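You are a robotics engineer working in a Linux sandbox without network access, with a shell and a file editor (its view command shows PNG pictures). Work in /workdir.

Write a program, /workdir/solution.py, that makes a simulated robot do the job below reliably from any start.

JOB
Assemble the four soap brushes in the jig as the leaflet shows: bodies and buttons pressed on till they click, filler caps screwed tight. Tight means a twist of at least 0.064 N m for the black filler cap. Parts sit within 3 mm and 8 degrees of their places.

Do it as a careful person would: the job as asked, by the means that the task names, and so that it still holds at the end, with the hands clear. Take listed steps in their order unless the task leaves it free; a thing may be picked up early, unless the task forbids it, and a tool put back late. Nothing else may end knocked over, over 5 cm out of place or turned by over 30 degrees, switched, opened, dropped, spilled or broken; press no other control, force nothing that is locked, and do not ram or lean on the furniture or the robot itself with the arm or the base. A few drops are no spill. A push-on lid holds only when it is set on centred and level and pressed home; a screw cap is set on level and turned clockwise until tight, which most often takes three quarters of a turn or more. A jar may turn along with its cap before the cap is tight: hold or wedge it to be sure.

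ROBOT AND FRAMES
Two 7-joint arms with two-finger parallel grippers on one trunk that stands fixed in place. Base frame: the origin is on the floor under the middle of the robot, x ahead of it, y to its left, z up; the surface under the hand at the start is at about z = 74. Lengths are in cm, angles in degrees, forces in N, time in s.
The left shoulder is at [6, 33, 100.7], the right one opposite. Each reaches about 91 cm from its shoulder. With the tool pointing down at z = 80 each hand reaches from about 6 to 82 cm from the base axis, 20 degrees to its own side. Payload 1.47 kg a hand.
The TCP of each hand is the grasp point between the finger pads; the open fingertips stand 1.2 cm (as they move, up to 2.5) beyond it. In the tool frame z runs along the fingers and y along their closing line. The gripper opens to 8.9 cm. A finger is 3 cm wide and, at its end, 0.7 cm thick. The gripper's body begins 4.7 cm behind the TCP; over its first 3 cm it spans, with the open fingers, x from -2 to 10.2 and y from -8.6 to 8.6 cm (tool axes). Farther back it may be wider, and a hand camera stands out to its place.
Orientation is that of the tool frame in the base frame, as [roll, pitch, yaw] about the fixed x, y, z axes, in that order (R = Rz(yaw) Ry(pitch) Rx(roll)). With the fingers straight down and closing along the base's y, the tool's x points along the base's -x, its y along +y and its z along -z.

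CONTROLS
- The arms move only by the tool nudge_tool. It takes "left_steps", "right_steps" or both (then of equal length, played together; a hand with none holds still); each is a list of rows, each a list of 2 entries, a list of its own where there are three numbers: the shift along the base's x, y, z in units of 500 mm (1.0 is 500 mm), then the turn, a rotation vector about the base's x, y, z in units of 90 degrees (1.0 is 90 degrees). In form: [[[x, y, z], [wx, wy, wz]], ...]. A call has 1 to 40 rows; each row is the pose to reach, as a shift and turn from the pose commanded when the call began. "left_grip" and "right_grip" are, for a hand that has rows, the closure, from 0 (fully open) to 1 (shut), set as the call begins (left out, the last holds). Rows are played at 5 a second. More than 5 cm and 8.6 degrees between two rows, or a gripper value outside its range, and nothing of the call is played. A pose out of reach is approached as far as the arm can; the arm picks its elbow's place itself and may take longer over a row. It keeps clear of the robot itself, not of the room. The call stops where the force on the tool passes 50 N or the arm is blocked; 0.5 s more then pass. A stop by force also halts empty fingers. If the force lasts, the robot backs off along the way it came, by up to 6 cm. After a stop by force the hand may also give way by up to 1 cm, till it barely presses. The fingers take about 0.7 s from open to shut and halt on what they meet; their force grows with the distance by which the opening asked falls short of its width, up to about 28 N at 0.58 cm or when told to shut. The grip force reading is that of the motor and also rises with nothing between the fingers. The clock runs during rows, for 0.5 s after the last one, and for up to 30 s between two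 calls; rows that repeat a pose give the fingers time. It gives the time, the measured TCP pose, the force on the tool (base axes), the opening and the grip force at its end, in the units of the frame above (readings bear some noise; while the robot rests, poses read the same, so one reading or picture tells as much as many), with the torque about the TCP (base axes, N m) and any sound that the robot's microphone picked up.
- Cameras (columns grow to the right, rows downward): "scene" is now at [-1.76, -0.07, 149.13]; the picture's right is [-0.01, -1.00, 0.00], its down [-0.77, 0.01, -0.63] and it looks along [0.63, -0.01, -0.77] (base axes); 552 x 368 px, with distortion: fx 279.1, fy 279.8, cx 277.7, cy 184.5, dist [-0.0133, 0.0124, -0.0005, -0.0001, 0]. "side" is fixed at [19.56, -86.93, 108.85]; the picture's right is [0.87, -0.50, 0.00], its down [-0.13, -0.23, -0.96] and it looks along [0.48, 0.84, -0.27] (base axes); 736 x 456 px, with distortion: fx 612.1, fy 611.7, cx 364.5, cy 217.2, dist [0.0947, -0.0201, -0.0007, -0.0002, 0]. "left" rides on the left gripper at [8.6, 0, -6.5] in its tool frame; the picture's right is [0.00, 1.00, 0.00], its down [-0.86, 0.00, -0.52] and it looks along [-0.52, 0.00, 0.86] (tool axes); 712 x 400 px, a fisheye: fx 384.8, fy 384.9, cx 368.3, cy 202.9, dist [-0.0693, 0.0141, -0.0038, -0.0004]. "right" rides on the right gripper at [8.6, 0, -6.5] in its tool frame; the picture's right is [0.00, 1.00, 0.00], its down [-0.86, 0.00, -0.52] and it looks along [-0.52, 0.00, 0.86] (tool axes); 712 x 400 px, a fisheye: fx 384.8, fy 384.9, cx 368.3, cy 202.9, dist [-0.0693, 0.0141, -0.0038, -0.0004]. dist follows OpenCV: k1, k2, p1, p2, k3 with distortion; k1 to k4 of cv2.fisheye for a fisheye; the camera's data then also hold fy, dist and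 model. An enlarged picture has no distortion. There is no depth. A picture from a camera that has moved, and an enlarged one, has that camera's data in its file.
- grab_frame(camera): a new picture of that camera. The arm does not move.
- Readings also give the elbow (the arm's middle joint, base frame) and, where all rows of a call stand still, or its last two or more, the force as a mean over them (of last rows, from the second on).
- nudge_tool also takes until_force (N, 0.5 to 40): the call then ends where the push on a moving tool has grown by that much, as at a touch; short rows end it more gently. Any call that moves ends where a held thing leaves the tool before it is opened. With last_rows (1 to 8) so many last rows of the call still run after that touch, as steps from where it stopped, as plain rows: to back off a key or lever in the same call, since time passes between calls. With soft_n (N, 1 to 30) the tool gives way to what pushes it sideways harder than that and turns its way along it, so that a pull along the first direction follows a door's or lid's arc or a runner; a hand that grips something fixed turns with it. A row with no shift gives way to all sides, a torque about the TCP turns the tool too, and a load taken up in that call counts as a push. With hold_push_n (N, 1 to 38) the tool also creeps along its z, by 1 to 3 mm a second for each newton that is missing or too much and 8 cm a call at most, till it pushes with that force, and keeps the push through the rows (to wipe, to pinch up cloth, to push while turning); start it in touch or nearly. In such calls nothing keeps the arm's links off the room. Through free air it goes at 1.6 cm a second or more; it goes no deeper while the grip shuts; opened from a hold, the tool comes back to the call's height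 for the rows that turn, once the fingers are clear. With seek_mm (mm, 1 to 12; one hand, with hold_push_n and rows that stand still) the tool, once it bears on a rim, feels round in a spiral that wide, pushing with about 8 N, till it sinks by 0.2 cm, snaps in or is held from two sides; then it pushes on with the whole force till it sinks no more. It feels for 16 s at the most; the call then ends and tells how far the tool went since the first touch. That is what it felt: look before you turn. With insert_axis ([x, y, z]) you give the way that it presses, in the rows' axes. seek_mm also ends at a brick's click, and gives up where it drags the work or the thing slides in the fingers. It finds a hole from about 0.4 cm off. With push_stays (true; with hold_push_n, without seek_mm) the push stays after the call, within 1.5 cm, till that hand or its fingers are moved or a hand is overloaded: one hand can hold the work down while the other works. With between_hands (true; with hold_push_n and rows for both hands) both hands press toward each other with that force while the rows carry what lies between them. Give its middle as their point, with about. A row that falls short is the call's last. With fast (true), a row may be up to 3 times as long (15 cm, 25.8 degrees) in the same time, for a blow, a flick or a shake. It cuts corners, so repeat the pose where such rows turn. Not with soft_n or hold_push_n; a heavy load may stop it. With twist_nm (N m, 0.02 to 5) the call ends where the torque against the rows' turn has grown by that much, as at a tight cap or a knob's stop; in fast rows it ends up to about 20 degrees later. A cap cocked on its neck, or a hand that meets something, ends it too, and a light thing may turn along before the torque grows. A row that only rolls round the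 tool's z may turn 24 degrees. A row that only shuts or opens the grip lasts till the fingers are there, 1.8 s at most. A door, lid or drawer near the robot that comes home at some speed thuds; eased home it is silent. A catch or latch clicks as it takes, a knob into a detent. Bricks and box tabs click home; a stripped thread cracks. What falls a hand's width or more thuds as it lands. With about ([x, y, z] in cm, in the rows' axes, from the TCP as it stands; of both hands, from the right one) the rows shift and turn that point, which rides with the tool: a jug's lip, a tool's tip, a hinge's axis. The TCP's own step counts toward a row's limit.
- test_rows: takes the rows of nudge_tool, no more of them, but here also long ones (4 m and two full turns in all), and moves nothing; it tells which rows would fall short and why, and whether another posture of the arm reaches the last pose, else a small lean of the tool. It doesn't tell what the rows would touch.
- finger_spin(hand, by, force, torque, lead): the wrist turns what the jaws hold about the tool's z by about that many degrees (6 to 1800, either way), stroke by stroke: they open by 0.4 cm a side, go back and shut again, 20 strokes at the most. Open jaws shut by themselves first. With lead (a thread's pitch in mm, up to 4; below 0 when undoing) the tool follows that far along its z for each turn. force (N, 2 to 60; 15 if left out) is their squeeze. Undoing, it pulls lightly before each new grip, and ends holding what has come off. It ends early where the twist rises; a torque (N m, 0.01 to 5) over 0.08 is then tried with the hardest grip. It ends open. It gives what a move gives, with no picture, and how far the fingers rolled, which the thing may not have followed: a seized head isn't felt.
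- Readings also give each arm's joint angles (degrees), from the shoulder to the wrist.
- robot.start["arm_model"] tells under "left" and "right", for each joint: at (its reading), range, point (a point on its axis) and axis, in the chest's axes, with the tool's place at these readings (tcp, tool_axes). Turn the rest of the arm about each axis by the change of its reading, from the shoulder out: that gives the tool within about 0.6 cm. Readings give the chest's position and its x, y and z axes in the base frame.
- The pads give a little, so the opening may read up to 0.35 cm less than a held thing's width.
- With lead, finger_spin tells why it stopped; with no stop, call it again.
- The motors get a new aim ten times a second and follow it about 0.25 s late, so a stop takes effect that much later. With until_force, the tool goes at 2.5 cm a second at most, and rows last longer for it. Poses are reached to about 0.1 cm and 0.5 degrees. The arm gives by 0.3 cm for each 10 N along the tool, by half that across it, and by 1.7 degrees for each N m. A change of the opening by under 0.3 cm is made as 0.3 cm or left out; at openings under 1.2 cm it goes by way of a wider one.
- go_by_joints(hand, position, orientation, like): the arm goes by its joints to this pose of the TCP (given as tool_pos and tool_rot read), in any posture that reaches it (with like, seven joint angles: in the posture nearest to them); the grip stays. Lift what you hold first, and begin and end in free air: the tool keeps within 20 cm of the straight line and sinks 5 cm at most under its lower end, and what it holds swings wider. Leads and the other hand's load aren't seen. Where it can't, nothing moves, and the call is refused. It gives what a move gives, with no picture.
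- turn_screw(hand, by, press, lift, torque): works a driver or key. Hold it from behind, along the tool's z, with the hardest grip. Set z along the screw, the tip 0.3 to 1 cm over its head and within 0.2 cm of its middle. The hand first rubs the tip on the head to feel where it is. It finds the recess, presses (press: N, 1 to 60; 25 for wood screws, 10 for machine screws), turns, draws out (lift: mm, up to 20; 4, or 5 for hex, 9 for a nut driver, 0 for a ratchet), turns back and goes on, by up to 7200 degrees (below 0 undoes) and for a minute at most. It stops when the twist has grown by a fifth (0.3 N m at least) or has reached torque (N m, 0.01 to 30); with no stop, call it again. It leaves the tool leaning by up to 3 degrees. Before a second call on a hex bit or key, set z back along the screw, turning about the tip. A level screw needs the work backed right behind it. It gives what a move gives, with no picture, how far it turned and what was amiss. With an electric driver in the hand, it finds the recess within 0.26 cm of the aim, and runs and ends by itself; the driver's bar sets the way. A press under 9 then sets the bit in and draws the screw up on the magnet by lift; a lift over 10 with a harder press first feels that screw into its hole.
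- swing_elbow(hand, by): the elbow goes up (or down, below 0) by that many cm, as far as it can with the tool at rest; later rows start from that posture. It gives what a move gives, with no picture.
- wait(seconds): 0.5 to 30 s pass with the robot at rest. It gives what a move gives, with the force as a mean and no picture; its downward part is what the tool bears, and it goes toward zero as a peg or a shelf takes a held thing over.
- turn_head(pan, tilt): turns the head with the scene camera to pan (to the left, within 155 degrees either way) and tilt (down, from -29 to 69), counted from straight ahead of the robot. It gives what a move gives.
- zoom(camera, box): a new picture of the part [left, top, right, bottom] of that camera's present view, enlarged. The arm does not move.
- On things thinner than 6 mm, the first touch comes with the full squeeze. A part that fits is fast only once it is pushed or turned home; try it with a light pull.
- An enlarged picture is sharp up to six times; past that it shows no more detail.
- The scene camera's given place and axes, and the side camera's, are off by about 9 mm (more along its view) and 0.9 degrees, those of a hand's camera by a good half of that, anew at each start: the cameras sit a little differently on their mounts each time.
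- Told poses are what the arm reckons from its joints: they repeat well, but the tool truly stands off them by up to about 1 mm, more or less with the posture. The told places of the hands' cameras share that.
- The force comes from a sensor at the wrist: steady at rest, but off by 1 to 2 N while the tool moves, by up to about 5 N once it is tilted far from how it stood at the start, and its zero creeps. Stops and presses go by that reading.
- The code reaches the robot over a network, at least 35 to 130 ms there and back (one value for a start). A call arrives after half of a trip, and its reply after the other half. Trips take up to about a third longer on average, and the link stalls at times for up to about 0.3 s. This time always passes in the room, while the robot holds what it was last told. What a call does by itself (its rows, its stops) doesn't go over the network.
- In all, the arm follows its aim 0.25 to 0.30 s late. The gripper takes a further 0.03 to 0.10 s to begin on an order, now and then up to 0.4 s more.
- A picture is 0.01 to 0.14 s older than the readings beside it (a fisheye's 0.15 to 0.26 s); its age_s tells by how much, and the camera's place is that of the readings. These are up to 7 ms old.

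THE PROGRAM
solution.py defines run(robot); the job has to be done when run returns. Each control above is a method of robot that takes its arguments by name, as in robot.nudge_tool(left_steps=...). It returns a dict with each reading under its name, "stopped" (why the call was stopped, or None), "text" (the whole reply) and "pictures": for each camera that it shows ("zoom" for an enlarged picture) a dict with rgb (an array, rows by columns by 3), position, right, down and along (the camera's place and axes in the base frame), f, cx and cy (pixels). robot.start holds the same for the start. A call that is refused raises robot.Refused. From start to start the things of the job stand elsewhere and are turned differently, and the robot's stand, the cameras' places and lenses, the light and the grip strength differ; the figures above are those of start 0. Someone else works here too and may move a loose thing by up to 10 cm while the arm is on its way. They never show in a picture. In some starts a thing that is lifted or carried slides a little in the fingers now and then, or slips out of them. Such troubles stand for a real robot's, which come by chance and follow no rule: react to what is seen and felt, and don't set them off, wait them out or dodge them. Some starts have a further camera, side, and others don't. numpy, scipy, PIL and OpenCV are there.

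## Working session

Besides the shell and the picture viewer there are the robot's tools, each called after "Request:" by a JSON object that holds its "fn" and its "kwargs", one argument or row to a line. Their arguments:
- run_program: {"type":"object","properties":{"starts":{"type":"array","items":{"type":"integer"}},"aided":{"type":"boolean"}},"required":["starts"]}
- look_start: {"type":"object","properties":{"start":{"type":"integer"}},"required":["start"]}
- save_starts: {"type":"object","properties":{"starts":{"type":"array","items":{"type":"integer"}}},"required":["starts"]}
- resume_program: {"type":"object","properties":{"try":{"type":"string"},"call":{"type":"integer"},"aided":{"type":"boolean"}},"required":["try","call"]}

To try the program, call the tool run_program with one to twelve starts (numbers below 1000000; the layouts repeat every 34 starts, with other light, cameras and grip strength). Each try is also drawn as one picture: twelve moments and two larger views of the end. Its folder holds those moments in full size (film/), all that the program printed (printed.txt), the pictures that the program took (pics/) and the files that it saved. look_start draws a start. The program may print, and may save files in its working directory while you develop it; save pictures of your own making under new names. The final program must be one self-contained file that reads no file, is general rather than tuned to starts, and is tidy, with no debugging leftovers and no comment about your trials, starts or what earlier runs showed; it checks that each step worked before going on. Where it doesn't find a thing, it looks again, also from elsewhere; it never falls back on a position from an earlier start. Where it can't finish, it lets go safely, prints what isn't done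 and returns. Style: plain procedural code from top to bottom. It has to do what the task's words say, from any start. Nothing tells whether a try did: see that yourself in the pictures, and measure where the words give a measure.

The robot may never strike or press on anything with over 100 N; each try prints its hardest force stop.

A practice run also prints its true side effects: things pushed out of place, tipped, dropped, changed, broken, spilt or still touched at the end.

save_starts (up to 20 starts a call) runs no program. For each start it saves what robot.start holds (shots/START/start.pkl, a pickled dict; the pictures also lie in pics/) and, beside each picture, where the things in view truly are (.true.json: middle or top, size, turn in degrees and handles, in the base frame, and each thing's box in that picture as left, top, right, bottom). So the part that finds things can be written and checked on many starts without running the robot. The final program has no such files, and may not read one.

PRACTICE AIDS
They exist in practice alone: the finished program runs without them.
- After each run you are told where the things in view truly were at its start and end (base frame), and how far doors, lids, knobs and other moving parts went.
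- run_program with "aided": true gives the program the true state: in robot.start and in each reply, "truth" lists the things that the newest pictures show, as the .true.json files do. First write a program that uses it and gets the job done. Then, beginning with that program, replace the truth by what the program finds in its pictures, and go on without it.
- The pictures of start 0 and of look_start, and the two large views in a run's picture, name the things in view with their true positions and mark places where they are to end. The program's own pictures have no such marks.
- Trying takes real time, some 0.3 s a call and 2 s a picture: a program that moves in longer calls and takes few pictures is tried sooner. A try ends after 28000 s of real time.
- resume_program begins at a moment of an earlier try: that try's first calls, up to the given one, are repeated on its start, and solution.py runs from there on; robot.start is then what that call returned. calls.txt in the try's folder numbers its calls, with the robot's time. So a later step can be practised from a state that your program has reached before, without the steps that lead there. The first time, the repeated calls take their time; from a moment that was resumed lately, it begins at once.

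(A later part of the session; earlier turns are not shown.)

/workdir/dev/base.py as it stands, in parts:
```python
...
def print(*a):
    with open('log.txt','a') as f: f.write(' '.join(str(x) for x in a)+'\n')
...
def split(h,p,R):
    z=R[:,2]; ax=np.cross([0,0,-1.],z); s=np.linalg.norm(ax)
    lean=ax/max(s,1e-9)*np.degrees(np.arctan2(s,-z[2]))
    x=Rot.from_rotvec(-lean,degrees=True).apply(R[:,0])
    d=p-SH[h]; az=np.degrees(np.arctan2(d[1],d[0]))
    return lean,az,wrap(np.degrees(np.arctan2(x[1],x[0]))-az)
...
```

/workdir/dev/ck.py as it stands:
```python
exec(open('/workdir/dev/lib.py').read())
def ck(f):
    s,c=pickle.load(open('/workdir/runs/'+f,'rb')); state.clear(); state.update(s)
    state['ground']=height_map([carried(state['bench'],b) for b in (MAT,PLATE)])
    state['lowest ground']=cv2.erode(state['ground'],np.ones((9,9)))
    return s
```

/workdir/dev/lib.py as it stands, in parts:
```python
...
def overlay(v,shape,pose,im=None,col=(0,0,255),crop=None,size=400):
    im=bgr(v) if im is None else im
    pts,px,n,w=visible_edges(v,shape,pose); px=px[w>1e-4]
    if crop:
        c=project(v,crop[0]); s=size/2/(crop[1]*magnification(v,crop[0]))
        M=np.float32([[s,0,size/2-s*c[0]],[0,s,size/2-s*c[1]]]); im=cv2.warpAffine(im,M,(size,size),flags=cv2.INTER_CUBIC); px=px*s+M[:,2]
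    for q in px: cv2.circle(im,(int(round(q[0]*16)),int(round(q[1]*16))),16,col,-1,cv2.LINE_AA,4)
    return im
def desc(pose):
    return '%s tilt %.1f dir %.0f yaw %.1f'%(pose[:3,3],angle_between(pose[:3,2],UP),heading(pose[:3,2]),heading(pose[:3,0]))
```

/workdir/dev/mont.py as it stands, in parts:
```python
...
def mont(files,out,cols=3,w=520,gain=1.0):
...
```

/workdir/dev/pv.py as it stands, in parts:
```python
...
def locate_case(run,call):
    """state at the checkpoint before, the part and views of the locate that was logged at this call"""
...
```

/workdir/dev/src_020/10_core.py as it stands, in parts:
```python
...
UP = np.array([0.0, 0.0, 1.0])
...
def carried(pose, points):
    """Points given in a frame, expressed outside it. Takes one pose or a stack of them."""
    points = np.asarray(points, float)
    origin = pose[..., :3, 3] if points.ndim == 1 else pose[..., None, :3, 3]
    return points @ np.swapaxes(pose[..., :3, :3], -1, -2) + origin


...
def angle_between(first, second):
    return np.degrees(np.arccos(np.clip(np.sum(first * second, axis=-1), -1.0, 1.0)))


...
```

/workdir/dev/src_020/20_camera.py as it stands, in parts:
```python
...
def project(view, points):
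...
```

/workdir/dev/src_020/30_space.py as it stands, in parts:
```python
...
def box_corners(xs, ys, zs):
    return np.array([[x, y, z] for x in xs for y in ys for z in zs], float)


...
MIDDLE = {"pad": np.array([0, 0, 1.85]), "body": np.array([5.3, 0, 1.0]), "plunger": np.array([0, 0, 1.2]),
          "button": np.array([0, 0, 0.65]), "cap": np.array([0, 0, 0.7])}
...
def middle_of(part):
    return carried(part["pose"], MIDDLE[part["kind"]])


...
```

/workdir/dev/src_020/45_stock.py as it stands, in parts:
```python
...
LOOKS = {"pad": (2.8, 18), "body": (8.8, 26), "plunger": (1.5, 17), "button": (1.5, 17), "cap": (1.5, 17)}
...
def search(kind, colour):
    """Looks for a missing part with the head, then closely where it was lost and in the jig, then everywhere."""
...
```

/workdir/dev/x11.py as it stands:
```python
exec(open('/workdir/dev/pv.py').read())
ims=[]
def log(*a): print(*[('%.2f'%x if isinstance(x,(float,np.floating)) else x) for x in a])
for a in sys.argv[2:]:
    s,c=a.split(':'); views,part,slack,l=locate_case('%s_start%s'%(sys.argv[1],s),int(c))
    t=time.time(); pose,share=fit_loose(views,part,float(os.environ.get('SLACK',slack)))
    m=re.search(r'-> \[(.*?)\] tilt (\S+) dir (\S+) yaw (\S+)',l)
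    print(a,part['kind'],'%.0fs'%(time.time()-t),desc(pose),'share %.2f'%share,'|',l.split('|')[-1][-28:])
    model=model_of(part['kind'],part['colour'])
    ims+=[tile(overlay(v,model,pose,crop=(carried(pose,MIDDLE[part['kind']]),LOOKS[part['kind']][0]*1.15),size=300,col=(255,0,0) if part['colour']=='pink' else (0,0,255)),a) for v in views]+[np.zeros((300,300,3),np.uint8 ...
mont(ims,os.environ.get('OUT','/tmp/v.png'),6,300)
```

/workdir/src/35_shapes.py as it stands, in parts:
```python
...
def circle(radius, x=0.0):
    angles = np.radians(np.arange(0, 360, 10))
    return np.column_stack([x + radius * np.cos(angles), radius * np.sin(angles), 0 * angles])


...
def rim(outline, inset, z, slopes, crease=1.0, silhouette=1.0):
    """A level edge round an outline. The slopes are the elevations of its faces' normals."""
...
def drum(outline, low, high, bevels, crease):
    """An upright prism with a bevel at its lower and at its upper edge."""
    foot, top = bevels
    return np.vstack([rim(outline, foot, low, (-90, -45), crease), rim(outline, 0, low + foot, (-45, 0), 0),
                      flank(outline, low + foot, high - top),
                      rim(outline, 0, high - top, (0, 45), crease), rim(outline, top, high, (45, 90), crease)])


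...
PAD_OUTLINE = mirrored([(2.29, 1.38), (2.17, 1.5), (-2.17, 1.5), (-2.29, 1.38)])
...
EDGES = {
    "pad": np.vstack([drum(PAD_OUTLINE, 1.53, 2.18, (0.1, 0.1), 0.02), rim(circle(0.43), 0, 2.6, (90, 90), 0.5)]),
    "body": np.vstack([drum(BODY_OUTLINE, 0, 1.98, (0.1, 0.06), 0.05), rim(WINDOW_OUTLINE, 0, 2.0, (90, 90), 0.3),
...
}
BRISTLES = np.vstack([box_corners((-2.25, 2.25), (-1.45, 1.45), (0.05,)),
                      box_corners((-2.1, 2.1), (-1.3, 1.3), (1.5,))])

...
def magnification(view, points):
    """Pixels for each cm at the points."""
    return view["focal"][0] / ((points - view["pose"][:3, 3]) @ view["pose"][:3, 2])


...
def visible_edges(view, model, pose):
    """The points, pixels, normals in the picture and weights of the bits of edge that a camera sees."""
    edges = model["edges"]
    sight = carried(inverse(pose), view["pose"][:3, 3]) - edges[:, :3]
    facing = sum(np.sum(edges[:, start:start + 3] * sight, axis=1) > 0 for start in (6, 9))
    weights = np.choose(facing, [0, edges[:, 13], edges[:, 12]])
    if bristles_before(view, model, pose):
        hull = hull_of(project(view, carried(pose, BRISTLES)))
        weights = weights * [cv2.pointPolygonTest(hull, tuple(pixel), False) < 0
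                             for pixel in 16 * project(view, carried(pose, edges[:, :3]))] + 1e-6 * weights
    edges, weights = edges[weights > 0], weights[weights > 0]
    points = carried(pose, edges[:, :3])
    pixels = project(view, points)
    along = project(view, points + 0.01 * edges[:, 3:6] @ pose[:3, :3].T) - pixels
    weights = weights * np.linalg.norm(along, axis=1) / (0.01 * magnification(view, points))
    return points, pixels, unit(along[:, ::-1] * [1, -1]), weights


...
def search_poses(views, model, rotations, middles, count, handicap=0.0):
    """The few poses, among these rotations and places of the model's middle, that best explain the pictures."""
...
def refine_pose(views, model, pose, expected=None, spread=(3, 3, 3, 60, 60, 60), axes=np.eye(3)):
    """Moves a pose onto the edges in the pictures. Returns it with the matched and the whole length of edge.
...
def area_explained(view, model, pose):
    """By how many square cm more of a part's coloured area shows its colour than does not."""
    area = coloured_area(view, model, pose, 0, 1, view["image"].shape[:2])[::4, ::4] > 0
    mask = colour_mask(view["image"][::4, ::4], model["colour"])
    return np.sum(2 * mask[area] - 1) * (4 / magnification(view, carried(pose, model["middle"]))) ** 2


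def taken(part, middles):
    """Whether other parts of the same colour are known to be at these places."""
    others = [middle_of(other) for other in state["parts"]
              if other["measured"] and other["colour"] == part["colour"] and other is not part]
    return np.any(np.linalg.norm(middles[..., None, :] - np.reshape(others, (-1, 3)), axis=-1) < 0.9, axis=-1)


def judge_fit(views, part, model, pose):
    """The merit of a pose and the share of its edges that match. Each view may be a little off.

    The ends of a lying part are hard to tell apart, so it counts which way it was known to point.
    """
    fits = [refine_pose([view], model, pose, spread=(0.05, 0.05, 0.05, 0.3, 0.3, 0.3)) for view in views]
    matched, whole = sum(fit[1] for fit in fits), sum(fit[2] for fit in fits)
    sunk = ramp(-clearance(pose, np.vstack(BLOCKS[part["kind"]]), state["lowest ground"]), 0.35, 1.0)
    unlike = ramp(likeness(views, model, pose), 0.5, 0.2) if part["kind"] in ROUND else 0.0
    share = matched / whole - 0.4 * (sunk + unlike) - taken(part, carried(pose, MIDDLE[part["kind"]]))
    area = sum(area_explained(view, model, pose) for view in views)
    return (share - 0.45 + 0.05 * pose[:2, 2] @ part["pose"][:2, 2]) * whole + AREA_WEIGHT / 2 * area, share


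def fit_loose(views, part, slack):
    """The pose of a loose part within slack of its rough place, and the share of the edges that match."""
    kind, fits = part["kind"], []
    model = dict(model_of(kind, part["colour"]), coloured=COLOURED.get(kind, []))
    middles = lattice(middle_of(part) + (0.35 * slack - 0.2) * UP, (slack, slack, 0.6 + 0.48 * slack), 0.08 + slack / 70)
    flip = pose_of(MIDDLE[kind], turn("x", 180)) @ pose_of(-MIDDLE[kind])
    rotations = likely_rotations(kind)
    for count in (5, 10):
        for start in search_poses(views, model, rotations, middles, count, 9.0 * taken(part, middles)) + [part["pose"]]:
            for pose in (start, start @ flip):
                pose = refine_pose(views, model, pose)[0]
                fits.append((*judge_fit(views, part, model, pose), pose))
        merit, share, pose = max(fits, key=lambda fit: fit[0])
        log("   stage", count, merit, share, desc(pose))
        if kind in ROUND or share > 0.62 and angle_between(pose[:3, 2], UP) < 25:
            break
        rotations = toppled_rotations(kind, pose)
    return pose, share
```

View /tmp/v.png

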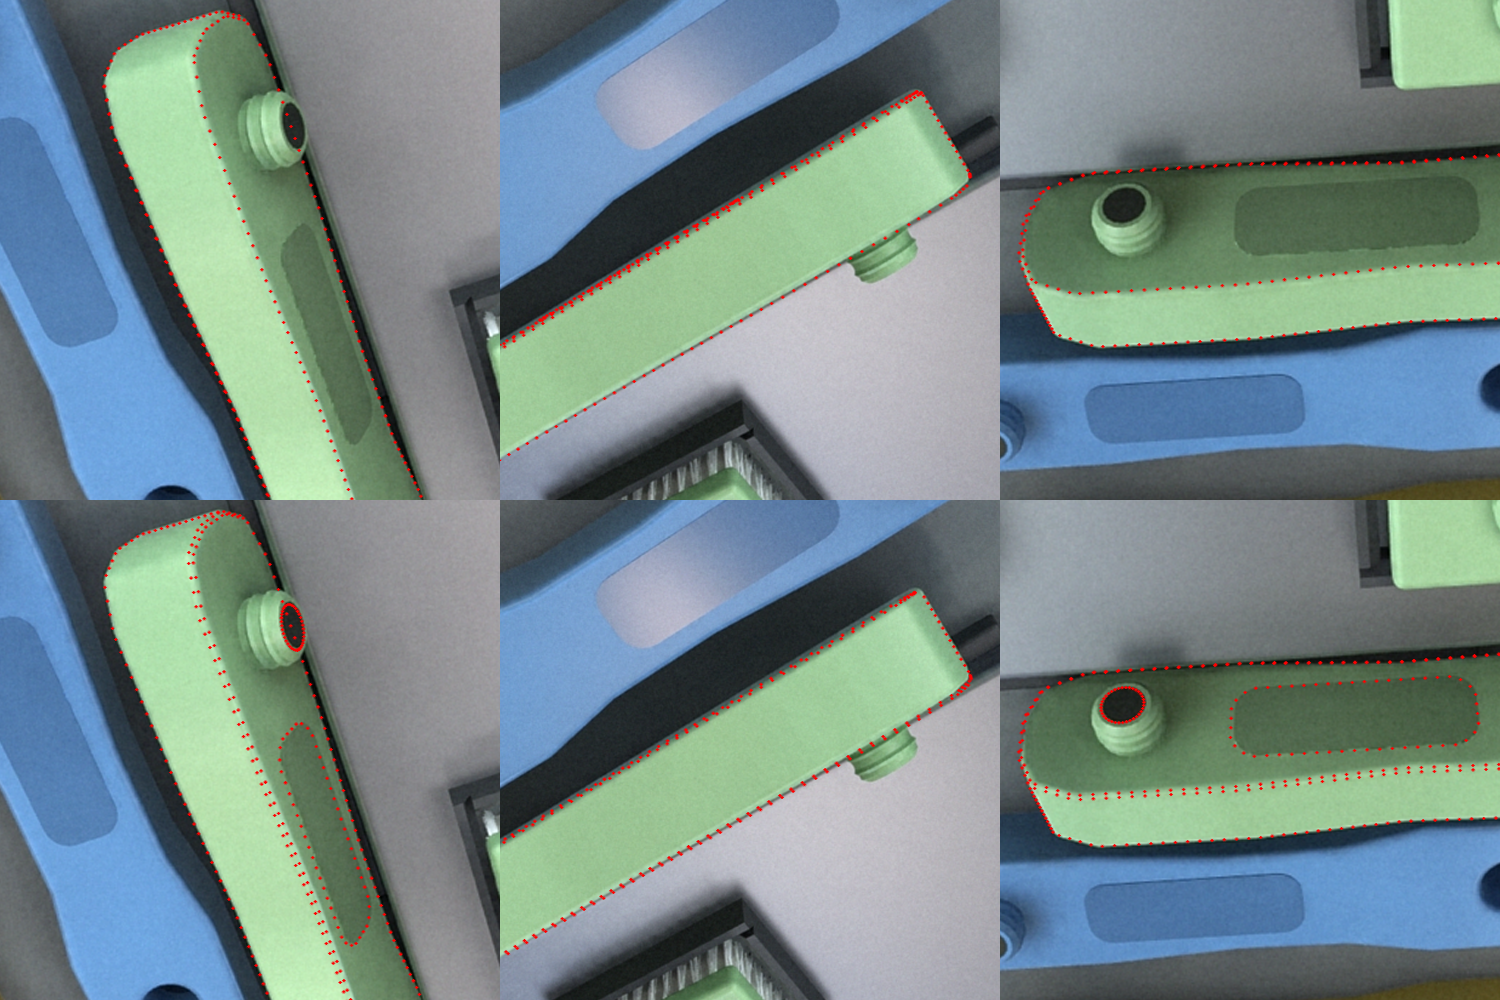

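```bash
cd /workdir && python - <<'E'
p='src/35_shapes.py'; s=open(p).read()
def rep(a,b):
    global s
    assert s.count(a)==1,(s.count(a),a); s=s.replace(a,b)
rep('''    """By how many square cm more of a part's coloured area shows its colour than does not."""''','''    """By how many pixels more of a part's coloured area shows its colour than does not."""''')
rep('''    return np.sum(2 * mask[area] - 1) * (4 / magnification(view, carried(pose, model["middle"]))) ** 2''','''    return 16 * np.sum(2 * mask[area] - 1)''')
rep('''    area = sum(area_explained(view, model, pose) for view in views)''','''    area = sum(area_explained(view, model, pose) / magnification(view, middle_of(part)) ** 2 for view in views)''')
rep('''        for start in search_poses(views, model, rotations, middles, count, 9.0 * taken(part, middles)) + [part["pose"]]:
            for pose in (start, start @ flip):
                pose = refine_pose(views, model, pose)[0]
''','''        for pose in search_poses(views, model, rotations, middles, count, 9.0 * taken(part, middles)) + [part["pose"]]:
            for change in (np.eye(4), flip):
                pose = refine_pose(views, model, pose @ change)[0]
''')
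rep('''        weights = weights * [cv2.pointPolygonTest(hull, tuple(pixel), False) < 0
                             for pixel in 16 * project(view, carried(pose, edges[:, :3]))] + 1e-6 * weights
''','''        weights = weights * [1.0 if cv2.pointPolygonTest(hull, tuple(pixel), False) < 0 else 1e-6
                             for pixel in 16 * project(view, carried(pose, edges[:, :3]))]
''')
open(p,'w').write(s)
E
cat > dev/x13.py <<'E'
# regression: re-fit logged successful locates
exec(open('/workdir/dev/pv.py').read())
import random; random.seed(int(sys.argv[1]))
C=[]
for f in sorted(glob.glob('/workdir/runs/020_start*/log.txt')):
    for l in open(f):
        m=re.search(r'#(\d+) locate (\w+) \w+ \w+ \[.*?\] (\S+) -> \[(.*?)\] tilt (\S+) dir.* share (\S+)',l)
        if m and float(m.group(6))>0.6 and m.group(2) in sys.argv[3].split(','): C.append((f.split('/')[-2],int(m.group(1)),m))
random.shuffle(C)
for run,call,m in C[:int(sys.argv[2])]:
    try: views,part,slack,l=locate_case(run,call)
    except Exception as e: continue
    t=time.time(); pose,share=fit_loose(views,part,slack)
    d=np.linalg.norm(pose[:3,3]-np.array(m.group(4).split(),float)); dt=angle_between(pose[:3,2],UP)-float(m.group(5))
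    print(run,call,part['kind'],slack,'%.0fs d %.2f dt %.1f share %.2f was %s'%(time.time()-t,d,dt,share,m.group(6)), ('  <<<<< '+desc(pose)+l.split('|')[-1]) if d>0.15 or abs(dt)>3 else '',flush=True)
E
(python dev/x13.py 1 50 pad,body > /tmp/o1 2>&1 &  (OUT=/tmp/v2.png python dev/x11.py 020 14:378 10:348; python dev/x13.py 2 45 plunger,button,cap) > /tmp/o2 2>&1; wait); head -6 /tmp/o2; cat /tmp/o1 /tmp/o2 | grep '<<<' ; cat /tmp/o1 /tmp/o2 | awk '/ was /{n[$3]++; t[$3]+=$5} END{for(k in n) print k,n[k],t[k]/n[k]}'
```

```text
   stage 5 116.43 0.44 [52.32 14.95 78.02] tilt 177.7 dir -112 yaw -0.0
   stage 10 190.70 0.82 [52.26 15.87 76.51] tilt 67.1 dir -89 yaw 0.1
14:378 body 21s [52.26 15.87 76.51] tilt 67.1 dir -89 yaw 0.1 share 0.82 |  0.01] true tilt 66 yaw -2.0
   stage 5 137.65 0.83 [54.16 25.59 77.13] tilt 174.4 dir 51 yaw -1.1
   stage 10 137.65 0.83 [54.16 25.59 77.13] tilt 174.4 dir 51 yaw -1.1
10:348 body 15s [54.16 25.59 77.13] tilt 174.4 dir 51 yaw -1.1 share 0.83 | .96] true tilt 177 yaw 179.0
020_start22 1353 body 1.7 14s d 1.95 dt 173.1 share 0.86 was 0.69   <<<<< [34.42  9.27 76.16] tilt 176.6 dir -40 yaw -29.9 err [-0.11  0.01  0.83] true tilt 177 yaw 150.0
020_start19 2222 body 1.7 15s d 1.95 dt 173.3 share 0.89 was 0.73   <<<<< [43.62 21.62 76.23] tilt 176.7 dir -20 yaw 0.0 err [-0.02 -0.    0.88] true tilt 177 yaw -180.0
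020_start6 1889 body 1.7 13s d 1.86 dt 173.4 share 0.92 was 0.74   <<<<< [33.74 -9.97 76.26] tilt 176.7 dir 27 yaw 15.0 err [ 0.03 -0.07  1.01] true tilt 177 yaw -165.0
020_start18 524 body 3.0 14s d 1.95 dt 173.0 share 0.92 was 0.74   <<<<< [34.04  4.92 76.18] tilt 176.5 dir 30 yaw 15.1 err [ 0.01 -0.09  0.84] true tilt 177 yaw -165.0
020_start22 2051 body 3.0 14s d 1.96 dt 173.1 share 0.88 was 0.71   <<<<< [34.46  9.23 76.2 ] tilt 176.6 dir -44 yaw -30.1 err [-0.07  0.05  0.85] true tilt 177 yaw 150.0
020_start22 1763 body 3.0 14s d 1.94 dt 173.1 share 0.89 was 0.71   <<<<< [34.35  9.25 76.21] tilt 176.5 dir -48 yaw -29.8 err [-0.08  0.08  0.87] true tilt 177 yaw 150.0
020_start22 1912 body 1.7 13s d 1.94 dt 173.2 share 0.86 was 0.70   <<<<< [34.31  9.2  76.19] tilt 176.6 dir -38 yaw -29.5 err [-0.09  0.08  0.86] true tilt 177 yaw 151.0
020_start8 866 body 3.0 15s d 1.94 dt 173.2 share 0.90 was 0.72   <<<<< [36.74  9.67 76.29] tilt 176.6 dir -63 yaw -75.1 err [-0.14  0.04  0.96] true tilt 177 yaw 105.0
020_start22 1632 body 1.7 13s d 1.95 dt 173.1 share 0.88 was 0.71   <<<<< [34.38  9.18 76.18] tilt 176.6 dir -38 yaw -29.7 err [-0.04  0.04  0.85] true tilt 177 yaw 150.0
020_start22 1628 body 3.0 14s d 1.94 dt 173.2 share 0.88 was 0.71   <<<<< [34.39  9.15 76.2 ] tilt 176.6 dir -37 yaw -29.7 err [-0.03  0.01  0.87] true tilt 177 yaw 150.0
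020_start16 382 body 6.0 19s d 2.15 dt -167.1 share 0.73 was 0.80   <<<<< [59.4   5.06 80.26] tilt 6.5 dir 120 yaw 1.8 err [ 0.01 -0.11 -0.75] true tilt 6 yaw 2.0
020_start22 2605 body 1.7 14s d 1.94 dt 173.2 share 0.85 was 0.69   <<<<< [34.36  9.28 76.13] tilt 176.6 dir -45 yaw -30.1 err [-0.08 -0.    0.79] true tilt 177 yaw 150.0
020_start16 191 pad 1.7 3s d 0.44 dt -7.0 share 0.78 was 0.75   <<<<< [ 60.91 -15.28  75.96] tilt 2.2 dir 99 yaw 0.2 err [0.06 0.06 0.1 ] true tilt 0 yaw -180.0
020_start19 703 body 1.7 15s d 1.94 dt 172.4 share 0.90 was 0.73   <<<<< [43.47 25.69 76.27] tilt 176.2 dir -22 yaw 0.1 err [ 0.03 -0.04  0.98] true tilt 177 yaw -180.0
020_start8 1136 body 3.0 15s d 1.94 dt 173.2 share 0.90 was 0.72   <<<<< [36.65  9.59 76.28] tilt 176.6 dir -63 yaw -75.1 err [-0.13  0.06  0.95] true tilt 177 yaw 105.0
020_start18 1183 body 3.0 15s d 1.93 dt 173.4 share 0.90 was 0.72   <<<<< [34.44  9.07 76.13] tilt 176.7 dir -31 yaw -29.7 err [-0.09 -0.02  0.8 ] true tilt 177 yaw 150.0
020_start6 897 body 1.7 13s d 1.85 dt 173.5 share 0.92 was 0.74   <<<<< [ 33.7  -10.01  76.23] tilt 176.7 dir 27 yaw 15.3 err [ 0.08 -0.08  0.99] true tilt 177 yaw -165.0
020_start19 2490 body 3.0 16s d 1.93 dt 173.1 share 0.89 was 0.72   <<<<< [43.56 21.59 76.27] tilt 176.5 dir -18 yaw 0.1 err [ 0.02 -0.03  0.95] true tilt 177 yaw -180.0
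020_start6 1453 body 3.0 14s d 1.86 dt 173.4 share 0.92 was 0.74   <<<<< [33.68 -9.98 76.26] tilt 176.7 dir 32 yaw 15.0 err [ 0.08 -0.1   1.  ] true tilt 177 yaw -165.0
020_start19 2356 body 1.7 14s d 1.93 dt 173.2 share 0.90 was 0.73   <<<<< [43.69 21.54 76.25] tilt 176.6 dir -17 yaw -0.0 err [0.05 0.01 0.93] true tilt 177 yaw -180.0
020_start8 1809 body 1.7 14s d 1.95 dt 173.1 share 0.91 was 0.74   <<<<< [36.6   9.66 76.25] tilt 176.6 dir -62 yaw -75.1 err [-0.07  0.02  0.91] true tilt 177 yaw 105.0
020_start22 644 body 3.0 14s d 1.93 dt 173.4 share 0.91 was 0.73   <<<<< [33.9   7.94 76.21] tilt 176.7 dir -16 yaw -15.0 err [-0.08  0.05  0.88] true tilt 177 yaw 165.0
020_start6 752 body 1.7 13s d 1.88 dt 173.5 share 0.92 was 0.74   <<<<< [ 33.76 -10.04  76.26] tilt 176.7 dir 31 yaw 15.3 err [ 0.02 -0.14  0.98] true tilt 177 yaw -165.0
020_start6 1037 body 3.0 14s d 1.87 dt 173.4 share 0.92 was 0.74   <<<<< [ 33.74 -10.05  76.28] tilt 176.7 dir 31 yaw 15.1 err [ 0.02 -0.18  1.02] true tilt 177 yaw -165.0
020_start18 773 body 1.7 13s d 1.95 dt 173.0 share 0.90 was 0.72   <<<<< [33.92  5.03 76.19] tilt 176.5 dir 27 yaw 14.7 err [ 0.01 -0.02  0.87] true tilt 177 yaw -165.0
020_start19 1823 body 1.7 15s d 1.93 dt 173.0 share 0.90 was 0.73   <<<<< [43.56 21.63 76.24] tilt 176.5 dir -16 yaw 0.2 err [0.01 0.02 0.93] true tilt 177 yaw -180.0
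020_start8 1272 body 1.7 14s d 1.94 dt 173.0 share 0.91 was 0.73   <<<<< [36.49  9.67 76.26] tilt 176.5 dir -59 yaw -74.6 err [-0.13  0.05  0.93] true tilt 177 yaw 105.0
020_start14 286 pad 1.7 15s d 3.80 dt 10.2 share 0.59 was 0.62   <<<<< [41.31 -9.53 75.92] tilt 97.3 dir 32 yaw 122.0 err [0.12 0.09 0.18] true tilt 86 yaw -58.0
020_start6 2032 body 1.7 13s d 1.85 dt 173.4 share 0.92 was 0.74   <<<<< [33.78 -9.91 76.27] tilt 176.7 dir 26 yaw 15.4 err [ 0.07 -0.09  1.03] true tilt 177 yaw -165.0
020_start14 237 pad 1.7 10s d 0.17 dt -4.4 share 0.90 was 0.70   <<<<< [ 60.73 -20.75  77.77] tilt 149.0 dir 147 yaw 69.9 err [ 0.08 -0.08  0.4 ] true tilt 152 yaw 74.0
020_start22 1491 body 3.0 15s d 1.93 dt 173.2 share 0.89 was 0.72   <<<<< [34.45  9.17 76.19] tilt 176.6 dir -40 yaw -29.9 err [-0.07  0.01  0.87] true tilt 177 yaw 150.0
020_start20 722 button 1.7 1s d 1.24 dt 12.8 share 0.87 was 0.72   <<<<< [ 38.37 -12.7   75.21] tilt 96.5 dir 59 yaw -27.0 err [ 1.85 -8.79  0.4 ] true tilt 180 yaw -55.0
020_start10 818 button 3.0 2s d 0.17 dt -0.7 share 0.93 was 0.93   <<<<< [43.01  1.39 73.95] tilt 1.1 dir -95 yaw 6.0 err [0.01 0.09 0.12] true tilt 0 yaw -16.0
020_start10 822 button 1.7 1s d 0.17 dt -0.2 share 0.91 was 0.91   <<<<< [42.98  1.43 73.93] tilt 2.5 dir -61 yaw -131.5 err [-0.    0.11  0.1 ] true tilt 0 yaw -16.0
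020_start23 1615 cap 1.7 2s d 1.43 dt 33.7 share 0.60 was 0.65   <<<<< [65.82 14.06 77.52] tilt 109.1 dir 83 yaw -24.7 err [-0.02  0.07  0.01] true tilt 106 yaw 85.0
020_start20 1106 cap 1.7 1s d 0.18 dt -0.0 share 0.81 was 0.83   <<<<< [57.45  5.99 76.1 ] tilt 2.2 dir 16 yaw 68.4 err [-0.02 -0.04  0.13] true tilt 0 yaw 50.0
cap 13 1.07692
pad 14 4.42857
body 36 12.6667
plunger 13 1.07692
button 19 1.10526
```

```bash
cd /workdir && python dev/x11.py 020 14:286 14:237 23:1615 20:722; grep "#286 locate" runs/020_start14/log.txt
```

```text
   stage 5 4.31 0.45 [41.42 -9.47 77.93] tilt 149.5 dir 30 yaw 122.5
   stage 10 12.69 0.59 [41.31 -9.53 75.92] tilt 97.3 dir 32 yaw 122.0
14:286 pad 16s [41.31 -9.53 75.92] tilt 97.3 dir 32 yaw 122.0 share 0.59 | 0.18] true tilt 86 yaw -58.0
   stage 5 3.40 0.63 [ 61.28 -20.57  78.79] tilt 151.4 dir 169 yaw 75.2
   stage 10 8.98 0.90 [ 60.73 -20.75  77.77] tilt 149.0 dir 147 yaw 69.9
14:237 pad 11s [ 60.73 -20.75  77.77] tilt 149.0 dir 147 yaw 69.9 share 0.90 | 0.4 ] true tilt 152 yaw 74.0
   stage 5 5.94 0.60 [65.82 14.06 77.52] tilt 109.1 dir 83 yaw -24.7
23:1615 cap 2s [65.82 14.06 77.52] tilt 109.1 dir 83 yaw -24.7 share 0.60 | 0.01] true tilt 106 yaw 85.0
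   stage 5 6.29 0.87 [ 38.37 -12.7   75.21] tilt 96.5 dir 59 yaw -27.0
20:722 button 1s [ 38.37 -12.7   75.21] tilt 96.5 dir 59 yaw -27.0 share 0.87 | .4 ] true tilt 180 yaw -55.0
 585.8 #286 locate pad pink right [42.76 -8.66 75.86] 1.70 -> [44.52 -7.52 75.61] tilt 87.1 dir -148 yaw 122.3 share 0.62 | err [0.12 0.09 0.18] true tilt 86 yaw -58.0
```

View /tmp/v.png

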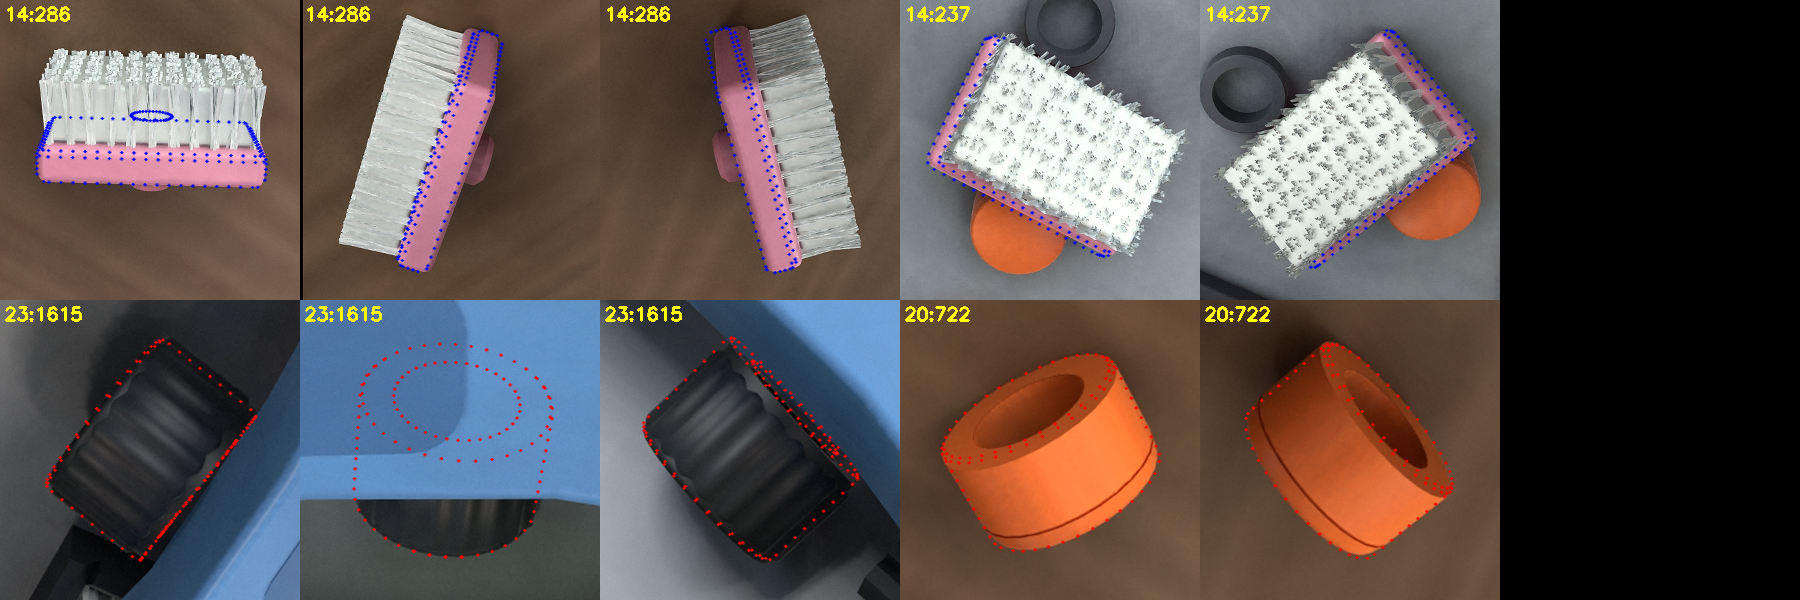

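```bash
cd /workdir && cat > dev/x14.py <<'E'
exec(open('/workdir/dev/pv.py').read())
_j=judge_fit; R=[]
def judge_fit(views,part,model,pose):
    r=_j(views,part,model,pose); R.append((r,pose,[area_explained(v,model,pose)/magnification(v,middle_of(part))**2 for v in views],[refine_pose([v],model,pose,spread=(0.05,0.05,0.05,0.3,0.3,0.3))[1:] for v in views],model)); return r
ims=[]
for a in sys.argv[2:]:
    s,c=a.split(':'); views,part,slack,l=locate_case('%s_start%s'%(sys.argv[1],s),int(c)); R.clear()
    print(l[l.index('->'):]); fit_loose(views,part,slack); seen=[]
    for r,pose,ar,e,model in sorted(R,key=lambda x:-x[0][0]):
        if any(angle_between(pose[:3,2],q[:3,2])<5 for q in seen) or len(seen)>3: continue
        seen.append(pose); print('  %.1f %.2f'%r,desc(pose),np.array(ar),np.array(e).ravel())
        ims+=[overlay(v,model,pose,crop=(carried(pose,MIDDLE[part['kind']]),LOOKS[part['kind']][0]*1.15),size=300,col=(255,0,0)) for v in views]+[np.zeros((300,300,3),np.uint8)]*(3-len(views))
mont(ims,'/tmp/v.png',6,300)
E
python dev/x14.py 020 14:286 20:722
```

```text
-> [44.52 -7.52 75.61] tilt 87.1 dir -148 yaw 122.3 share 0.62 | err [0.12 0.09 0.18] true tilt 86 yaw -58.0
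  12.7 0.59 [41.31 -9.53 75.92] tilt 97.3 dir 32 yaw 122.0 [1.29 3.19 3.16] [ 5.83 12.74  8.21 11.77  6.98 10.97]
  10.4 0.60 [44.9  -7.36 76.51] tilt 111.6 dir -151 yaw 120.4 [2.63 2.65 2.  ] [5.63 6.65 3.35 6.98 3.43 6.96]
  9.3 0.59 [44.94 -7.38 76.77] tilt 119.2 dir -152 yaw 120.2 [2.44 2.35 1.62] [5.66 6.56 3.5  7.22 3.12 7.13]
  8.0 0.36 [44.48 -7.71 75.42] tilt 81.5 dir -152 yaw 116.0 [3.11 3.38 3.71] [ 4.09  6.51  3.09  6.62  5.44 12.38]
-> [ 38.99 -11.64  75.03] tilt 83.7 dir -121 yaw -19.2 share 0.72 | err [ 1.85 -8.79  0.4 ] true tilt 180 yaw -55.0
  6.3 0.87 [ 38.37 -12.7   75.21] tilt 96.5 dir 59 yaw -27.0 [0. 0.] [6.75 7.67 6.35 7.48]
  6.2 0.71 [ 39.02 -11.63  75.04] tilt 83.6 dir -121 yaw -28.2 [0. 0.] [ 8.48 11.96  8.26 11.55]
  4.1 0.73 [ 38.42 -12.59  75.27] tilt 104.0 dir 59 yaw -14.9 [0. 0.] [5.65 7.44 5.13 7.3 ]
  3.8 0.62 [ 39.09 -11.49  75.03] tilt 76.1 dir -123 yaw -27.0 [0. 0.] [ 5.88 11.53  8.21 11.22]
```

View /tmp/v.png

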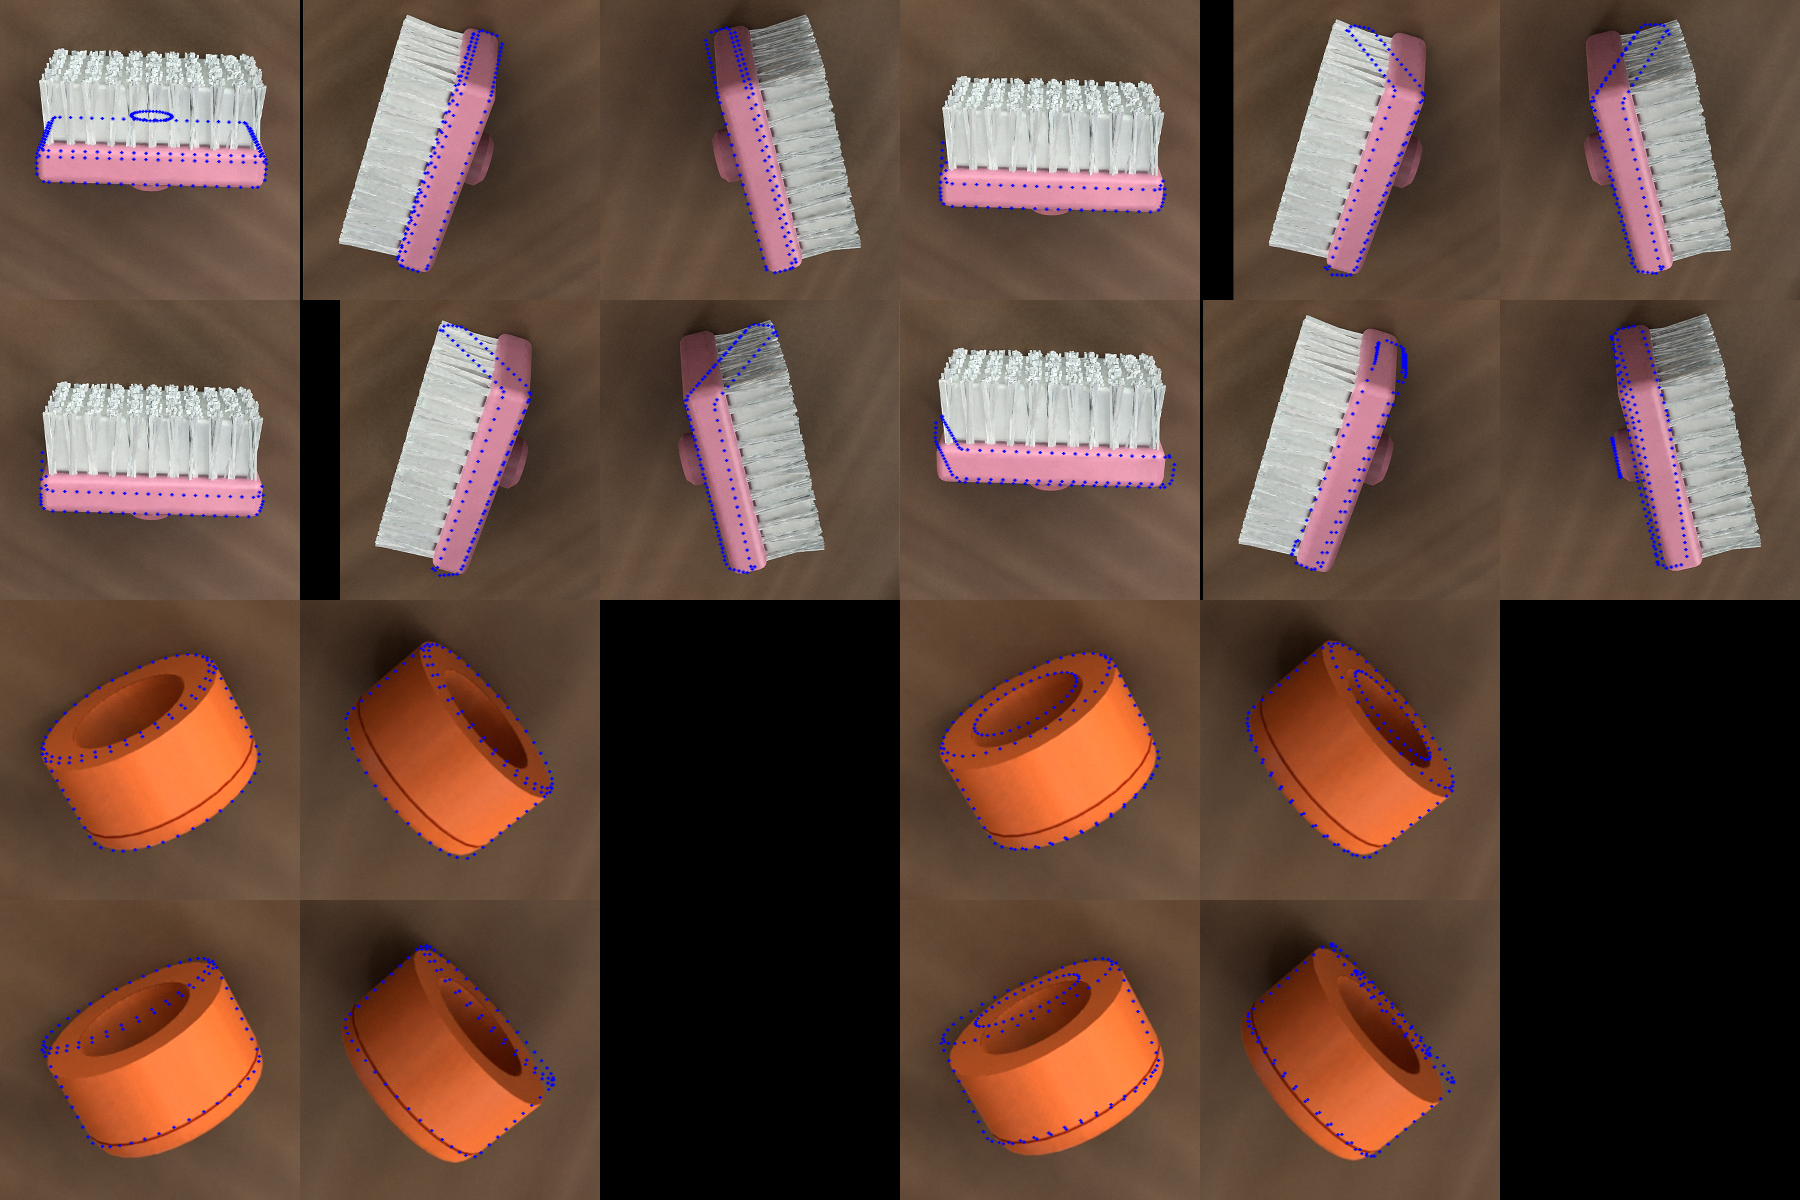

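```bash
cd /workdir && python - <<'E'
p='src/35_shapes.py'; s=open(p).read()
def rep(a,b):
    global s
    assert s.count(a)==1,(s.count(a),a); s=s.replace(a,b)
rep('''    "pad": np.vstack([drum(PAD_OUTLINE, 1.53, 2.18, (0.1, 0.1), 0.02), rim(circle(0.43), 0, 2.6, (90, 90), 0.5)]),''',
'''    "pad": np.vstack([drum(PAD_OUTLINE, 1.53, 2.18, (0.1, 0.1), 0.02), rim(circle(0.43), 0, 2.6, (90, 90), 0.5),
                      rim(PAD_OUTLINE, 0.17, 1.53, (-90, 0), 0.6, 0)]),''')
rep('''box_corners((-2.25, 2.25), (-1.45, 1.45), (0.05,)),
                      box_corners((-2.1, 2.1), (-1.3, 1.3), (1.5,))''','''box_corners((-2.2, 2.2), (-1.42, 1.42), (0.05,)),
                      box_corners((-2.08, 2.08), (-1.29, 1.29), (1.5,))''')
open(p,'w').write(s)
E
(OUT=/tmp/v1.png python dev/x11.py 020 1:397 1:369 8:200 14:237 > /tmp/o1 2>&1 &  OUT=/tmp/v2.png python dev/x11.py 020 19:206 6:192 14:286  > /tmp/o2 2>&1; wait); cat /tmp/o1 /tmp/o2
grep -h "locate pad" runs/020_start*/log.txt | grep -vE "true tilt [0-9] " | wc -l; grep  "locate pad" runs/020_start*/log.txt | grep -E "true tilt [0-9]{2,3} " | awk '{print $1,$3,$(NF-2)}' | sed 's/runs.020_start//; s/.log.txt:[0-9.]* *#/:/; s/.log.txt: */:/' | tr '\n' ';' | cut -c1-1500
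```

```text
   stage 5 12.17 0.67 [ 60.98 -15.65  78.89] tilt 158.0 dir 92 yaw 180.0
   stage 10 12.17 0.67 [ 60.98 -15.65  78.89] tilt 158.0 dir 92 yaw 180.0
1:397 pad 19s [ 60.98 -15.65  78.89] tilt 158.0 dir 92 yaw 180.0 share 0.67 | 73] true tilt 155 yaw -180.0
   stage 5 12.08 0.57 [ 61.09 -15.63  76.83] tilt 38.8 dir 89 yaw -0.1
   stage 10 22.90 0.71 [ 61.11 -17.15  77.5 ] tilt 84.1 dir 90 yaw 0.3
1:369 pad 13s [ 61.11 -17.15  77.5 ] tilt 84.1 dir 90 yaw 0.3 share 0.71 |   0.15] true tilt 86 yaw 0.0
   stage 5 11.28 0.70 [ 53.81 -12.12  77.45] tilt 154.3 dir 114 yaw 24.0
   stage 10 14.15 0.76 [ 53.86 -12.16  77.58] tilt 150.9 dir 115 yaw 24.0
8:200 pad 20s [ 53.86 -12.16  77.58] tilt 150.9 dir 115 yaw 24.0 share 0.76 | 0.44] true tilt 153 yaw 24.0
   stage 5 3.46 0.62 [ 60.6  -20.    77.31] tilt 150.6 dir -165 yaw 80.2
   stage 10 10.80 0.84 [ 60.81 -20.62  77.8 ] tilt 150.0 dir 157 yaw 72.6
14:237 pad 14s [ 60.81 -20.62  77.8 ] tilt 150.0 dir 157 yaw 72.6 share 0.84 | 0.4 ] true tilt 152 yaw 74.0
   stage 5 9.92 0.50 [52.57  3.26 76.79] tilt 121.9 dir 8 yaw 98.1
   stage 10 20.63 0.69 [56.46  3.79 75.49] tilt 84.7 dir -172 yaw 98.3
19:206 pad 19s [56.46  3.79 75.49] tilt 84.7 dir -172 yaw 98.3 share 0.69 |  0.3 ] true tilt 86 yaw 98.0
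   stage 5 8.75 0.46 [57.22 -8.21 78.38] tilt 36.9 dir -123 yaw 164.1
   stage 10 26.41 0.80 [ 56.31 -11.84  77.84] tilt 83.6 dir 76 yaw 164.3
6:192 pad 14s [ 56.31 -11.84  77.84] tilt 83.6 dir 76 yaw 164.3 share 0.80 | 0.09] true tilt 86 yaw -87.0
   stage 5 12.02 0.58 [41.12 -9.68 76.56] tilt 114.5 dir 32 yaw 122.3
   stage 10 14.54 0.56 [44.44 -7.49 75.61] tilt 81.4 dir -150 yaw 119.3
14:286 pad 19s [44.44 -7.49 75.61] tilt 81.4 dir -150 yaw 119.3 share 0.56 | 0.18] true tilt 86 yaw -58.0
147
1:99 16;1:261 16;1:263 16;1:1006.7 locate 86;1:1046.2 locate 155;1:1056.1 locate 155;1:1069.4 locate 155;1:1079.7 locate 155;1:1099.3 locate 155;1:1109.2 locate 155;1:1122.6 locate 155;1:1137.4 locate 155;1:1156.2 locate 155;1:1170.8 locate 155;1:1191.3 locate 155;1:1205.9 locate 155;1:1224.8 locate 155;1:1237.4 locate 155;1:1258.9 locate 155;1:1273.1 locate 155;1:1291.2 locate 155;1:1302.8 locate 155;1:1566.3 locate 155;1:1575.9 locate 155;1:1588.6 locate 155;1:1603.3 locate 155;1:1623.5 locate 155;1:1638.8 locate 155;1:1659.4 locate 155;1:1674.8 locate 155;1:1693.2 locate 155;1:1705.1 locate 155;1:1723.5 locate 155;1:1736.4 locate 155;1:1753.9 locate 155;1:1765.4 locate 155;10:119 20;10:207 21;10:226 21;10:228 21;10:232 21;13:135 23;14:115 19;14:135 17;14:209 152;14:211 152;14:215 152;14:217 152;14:226 152;14:237 152;14:256 86;14:258 86;14:262 86;14:264 86;14:273 86;14:275 86;14:284 86;14:286 86;16:113 17;19:62 12;19:85 17;19:113 14;19:117 16;19:200 86;19:204 86;19:206 86;19:215 86;19:217 86;19:221 86;19:223 86;19:227 86;19:235 17;19:282 86;19:284 86;19:328 86;19:330 86;19:336 86;19:342 86;19:346 17;19:348 17;19:1073.1 locate 86;19:1082.2 locate 86;19:1215.4 locate 86;19:1225.3 locate 86;19:1319.4 locate 86;19:1328.3 locate 86;19:3640.0 locate 86;19:3649.1 locate 86;19:3756.7 locate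 86;19:3765.8 locate 86;19:3847.0 locate 86;19:3856.3 locate 86;19:3917.3 locate 86;19:3926.2 locate 86;19:4030.7 locate 86;19:4039.7 locate 86;19:4087.9 locate 86;19:4096.7 locate 86;20:93 25;20
```

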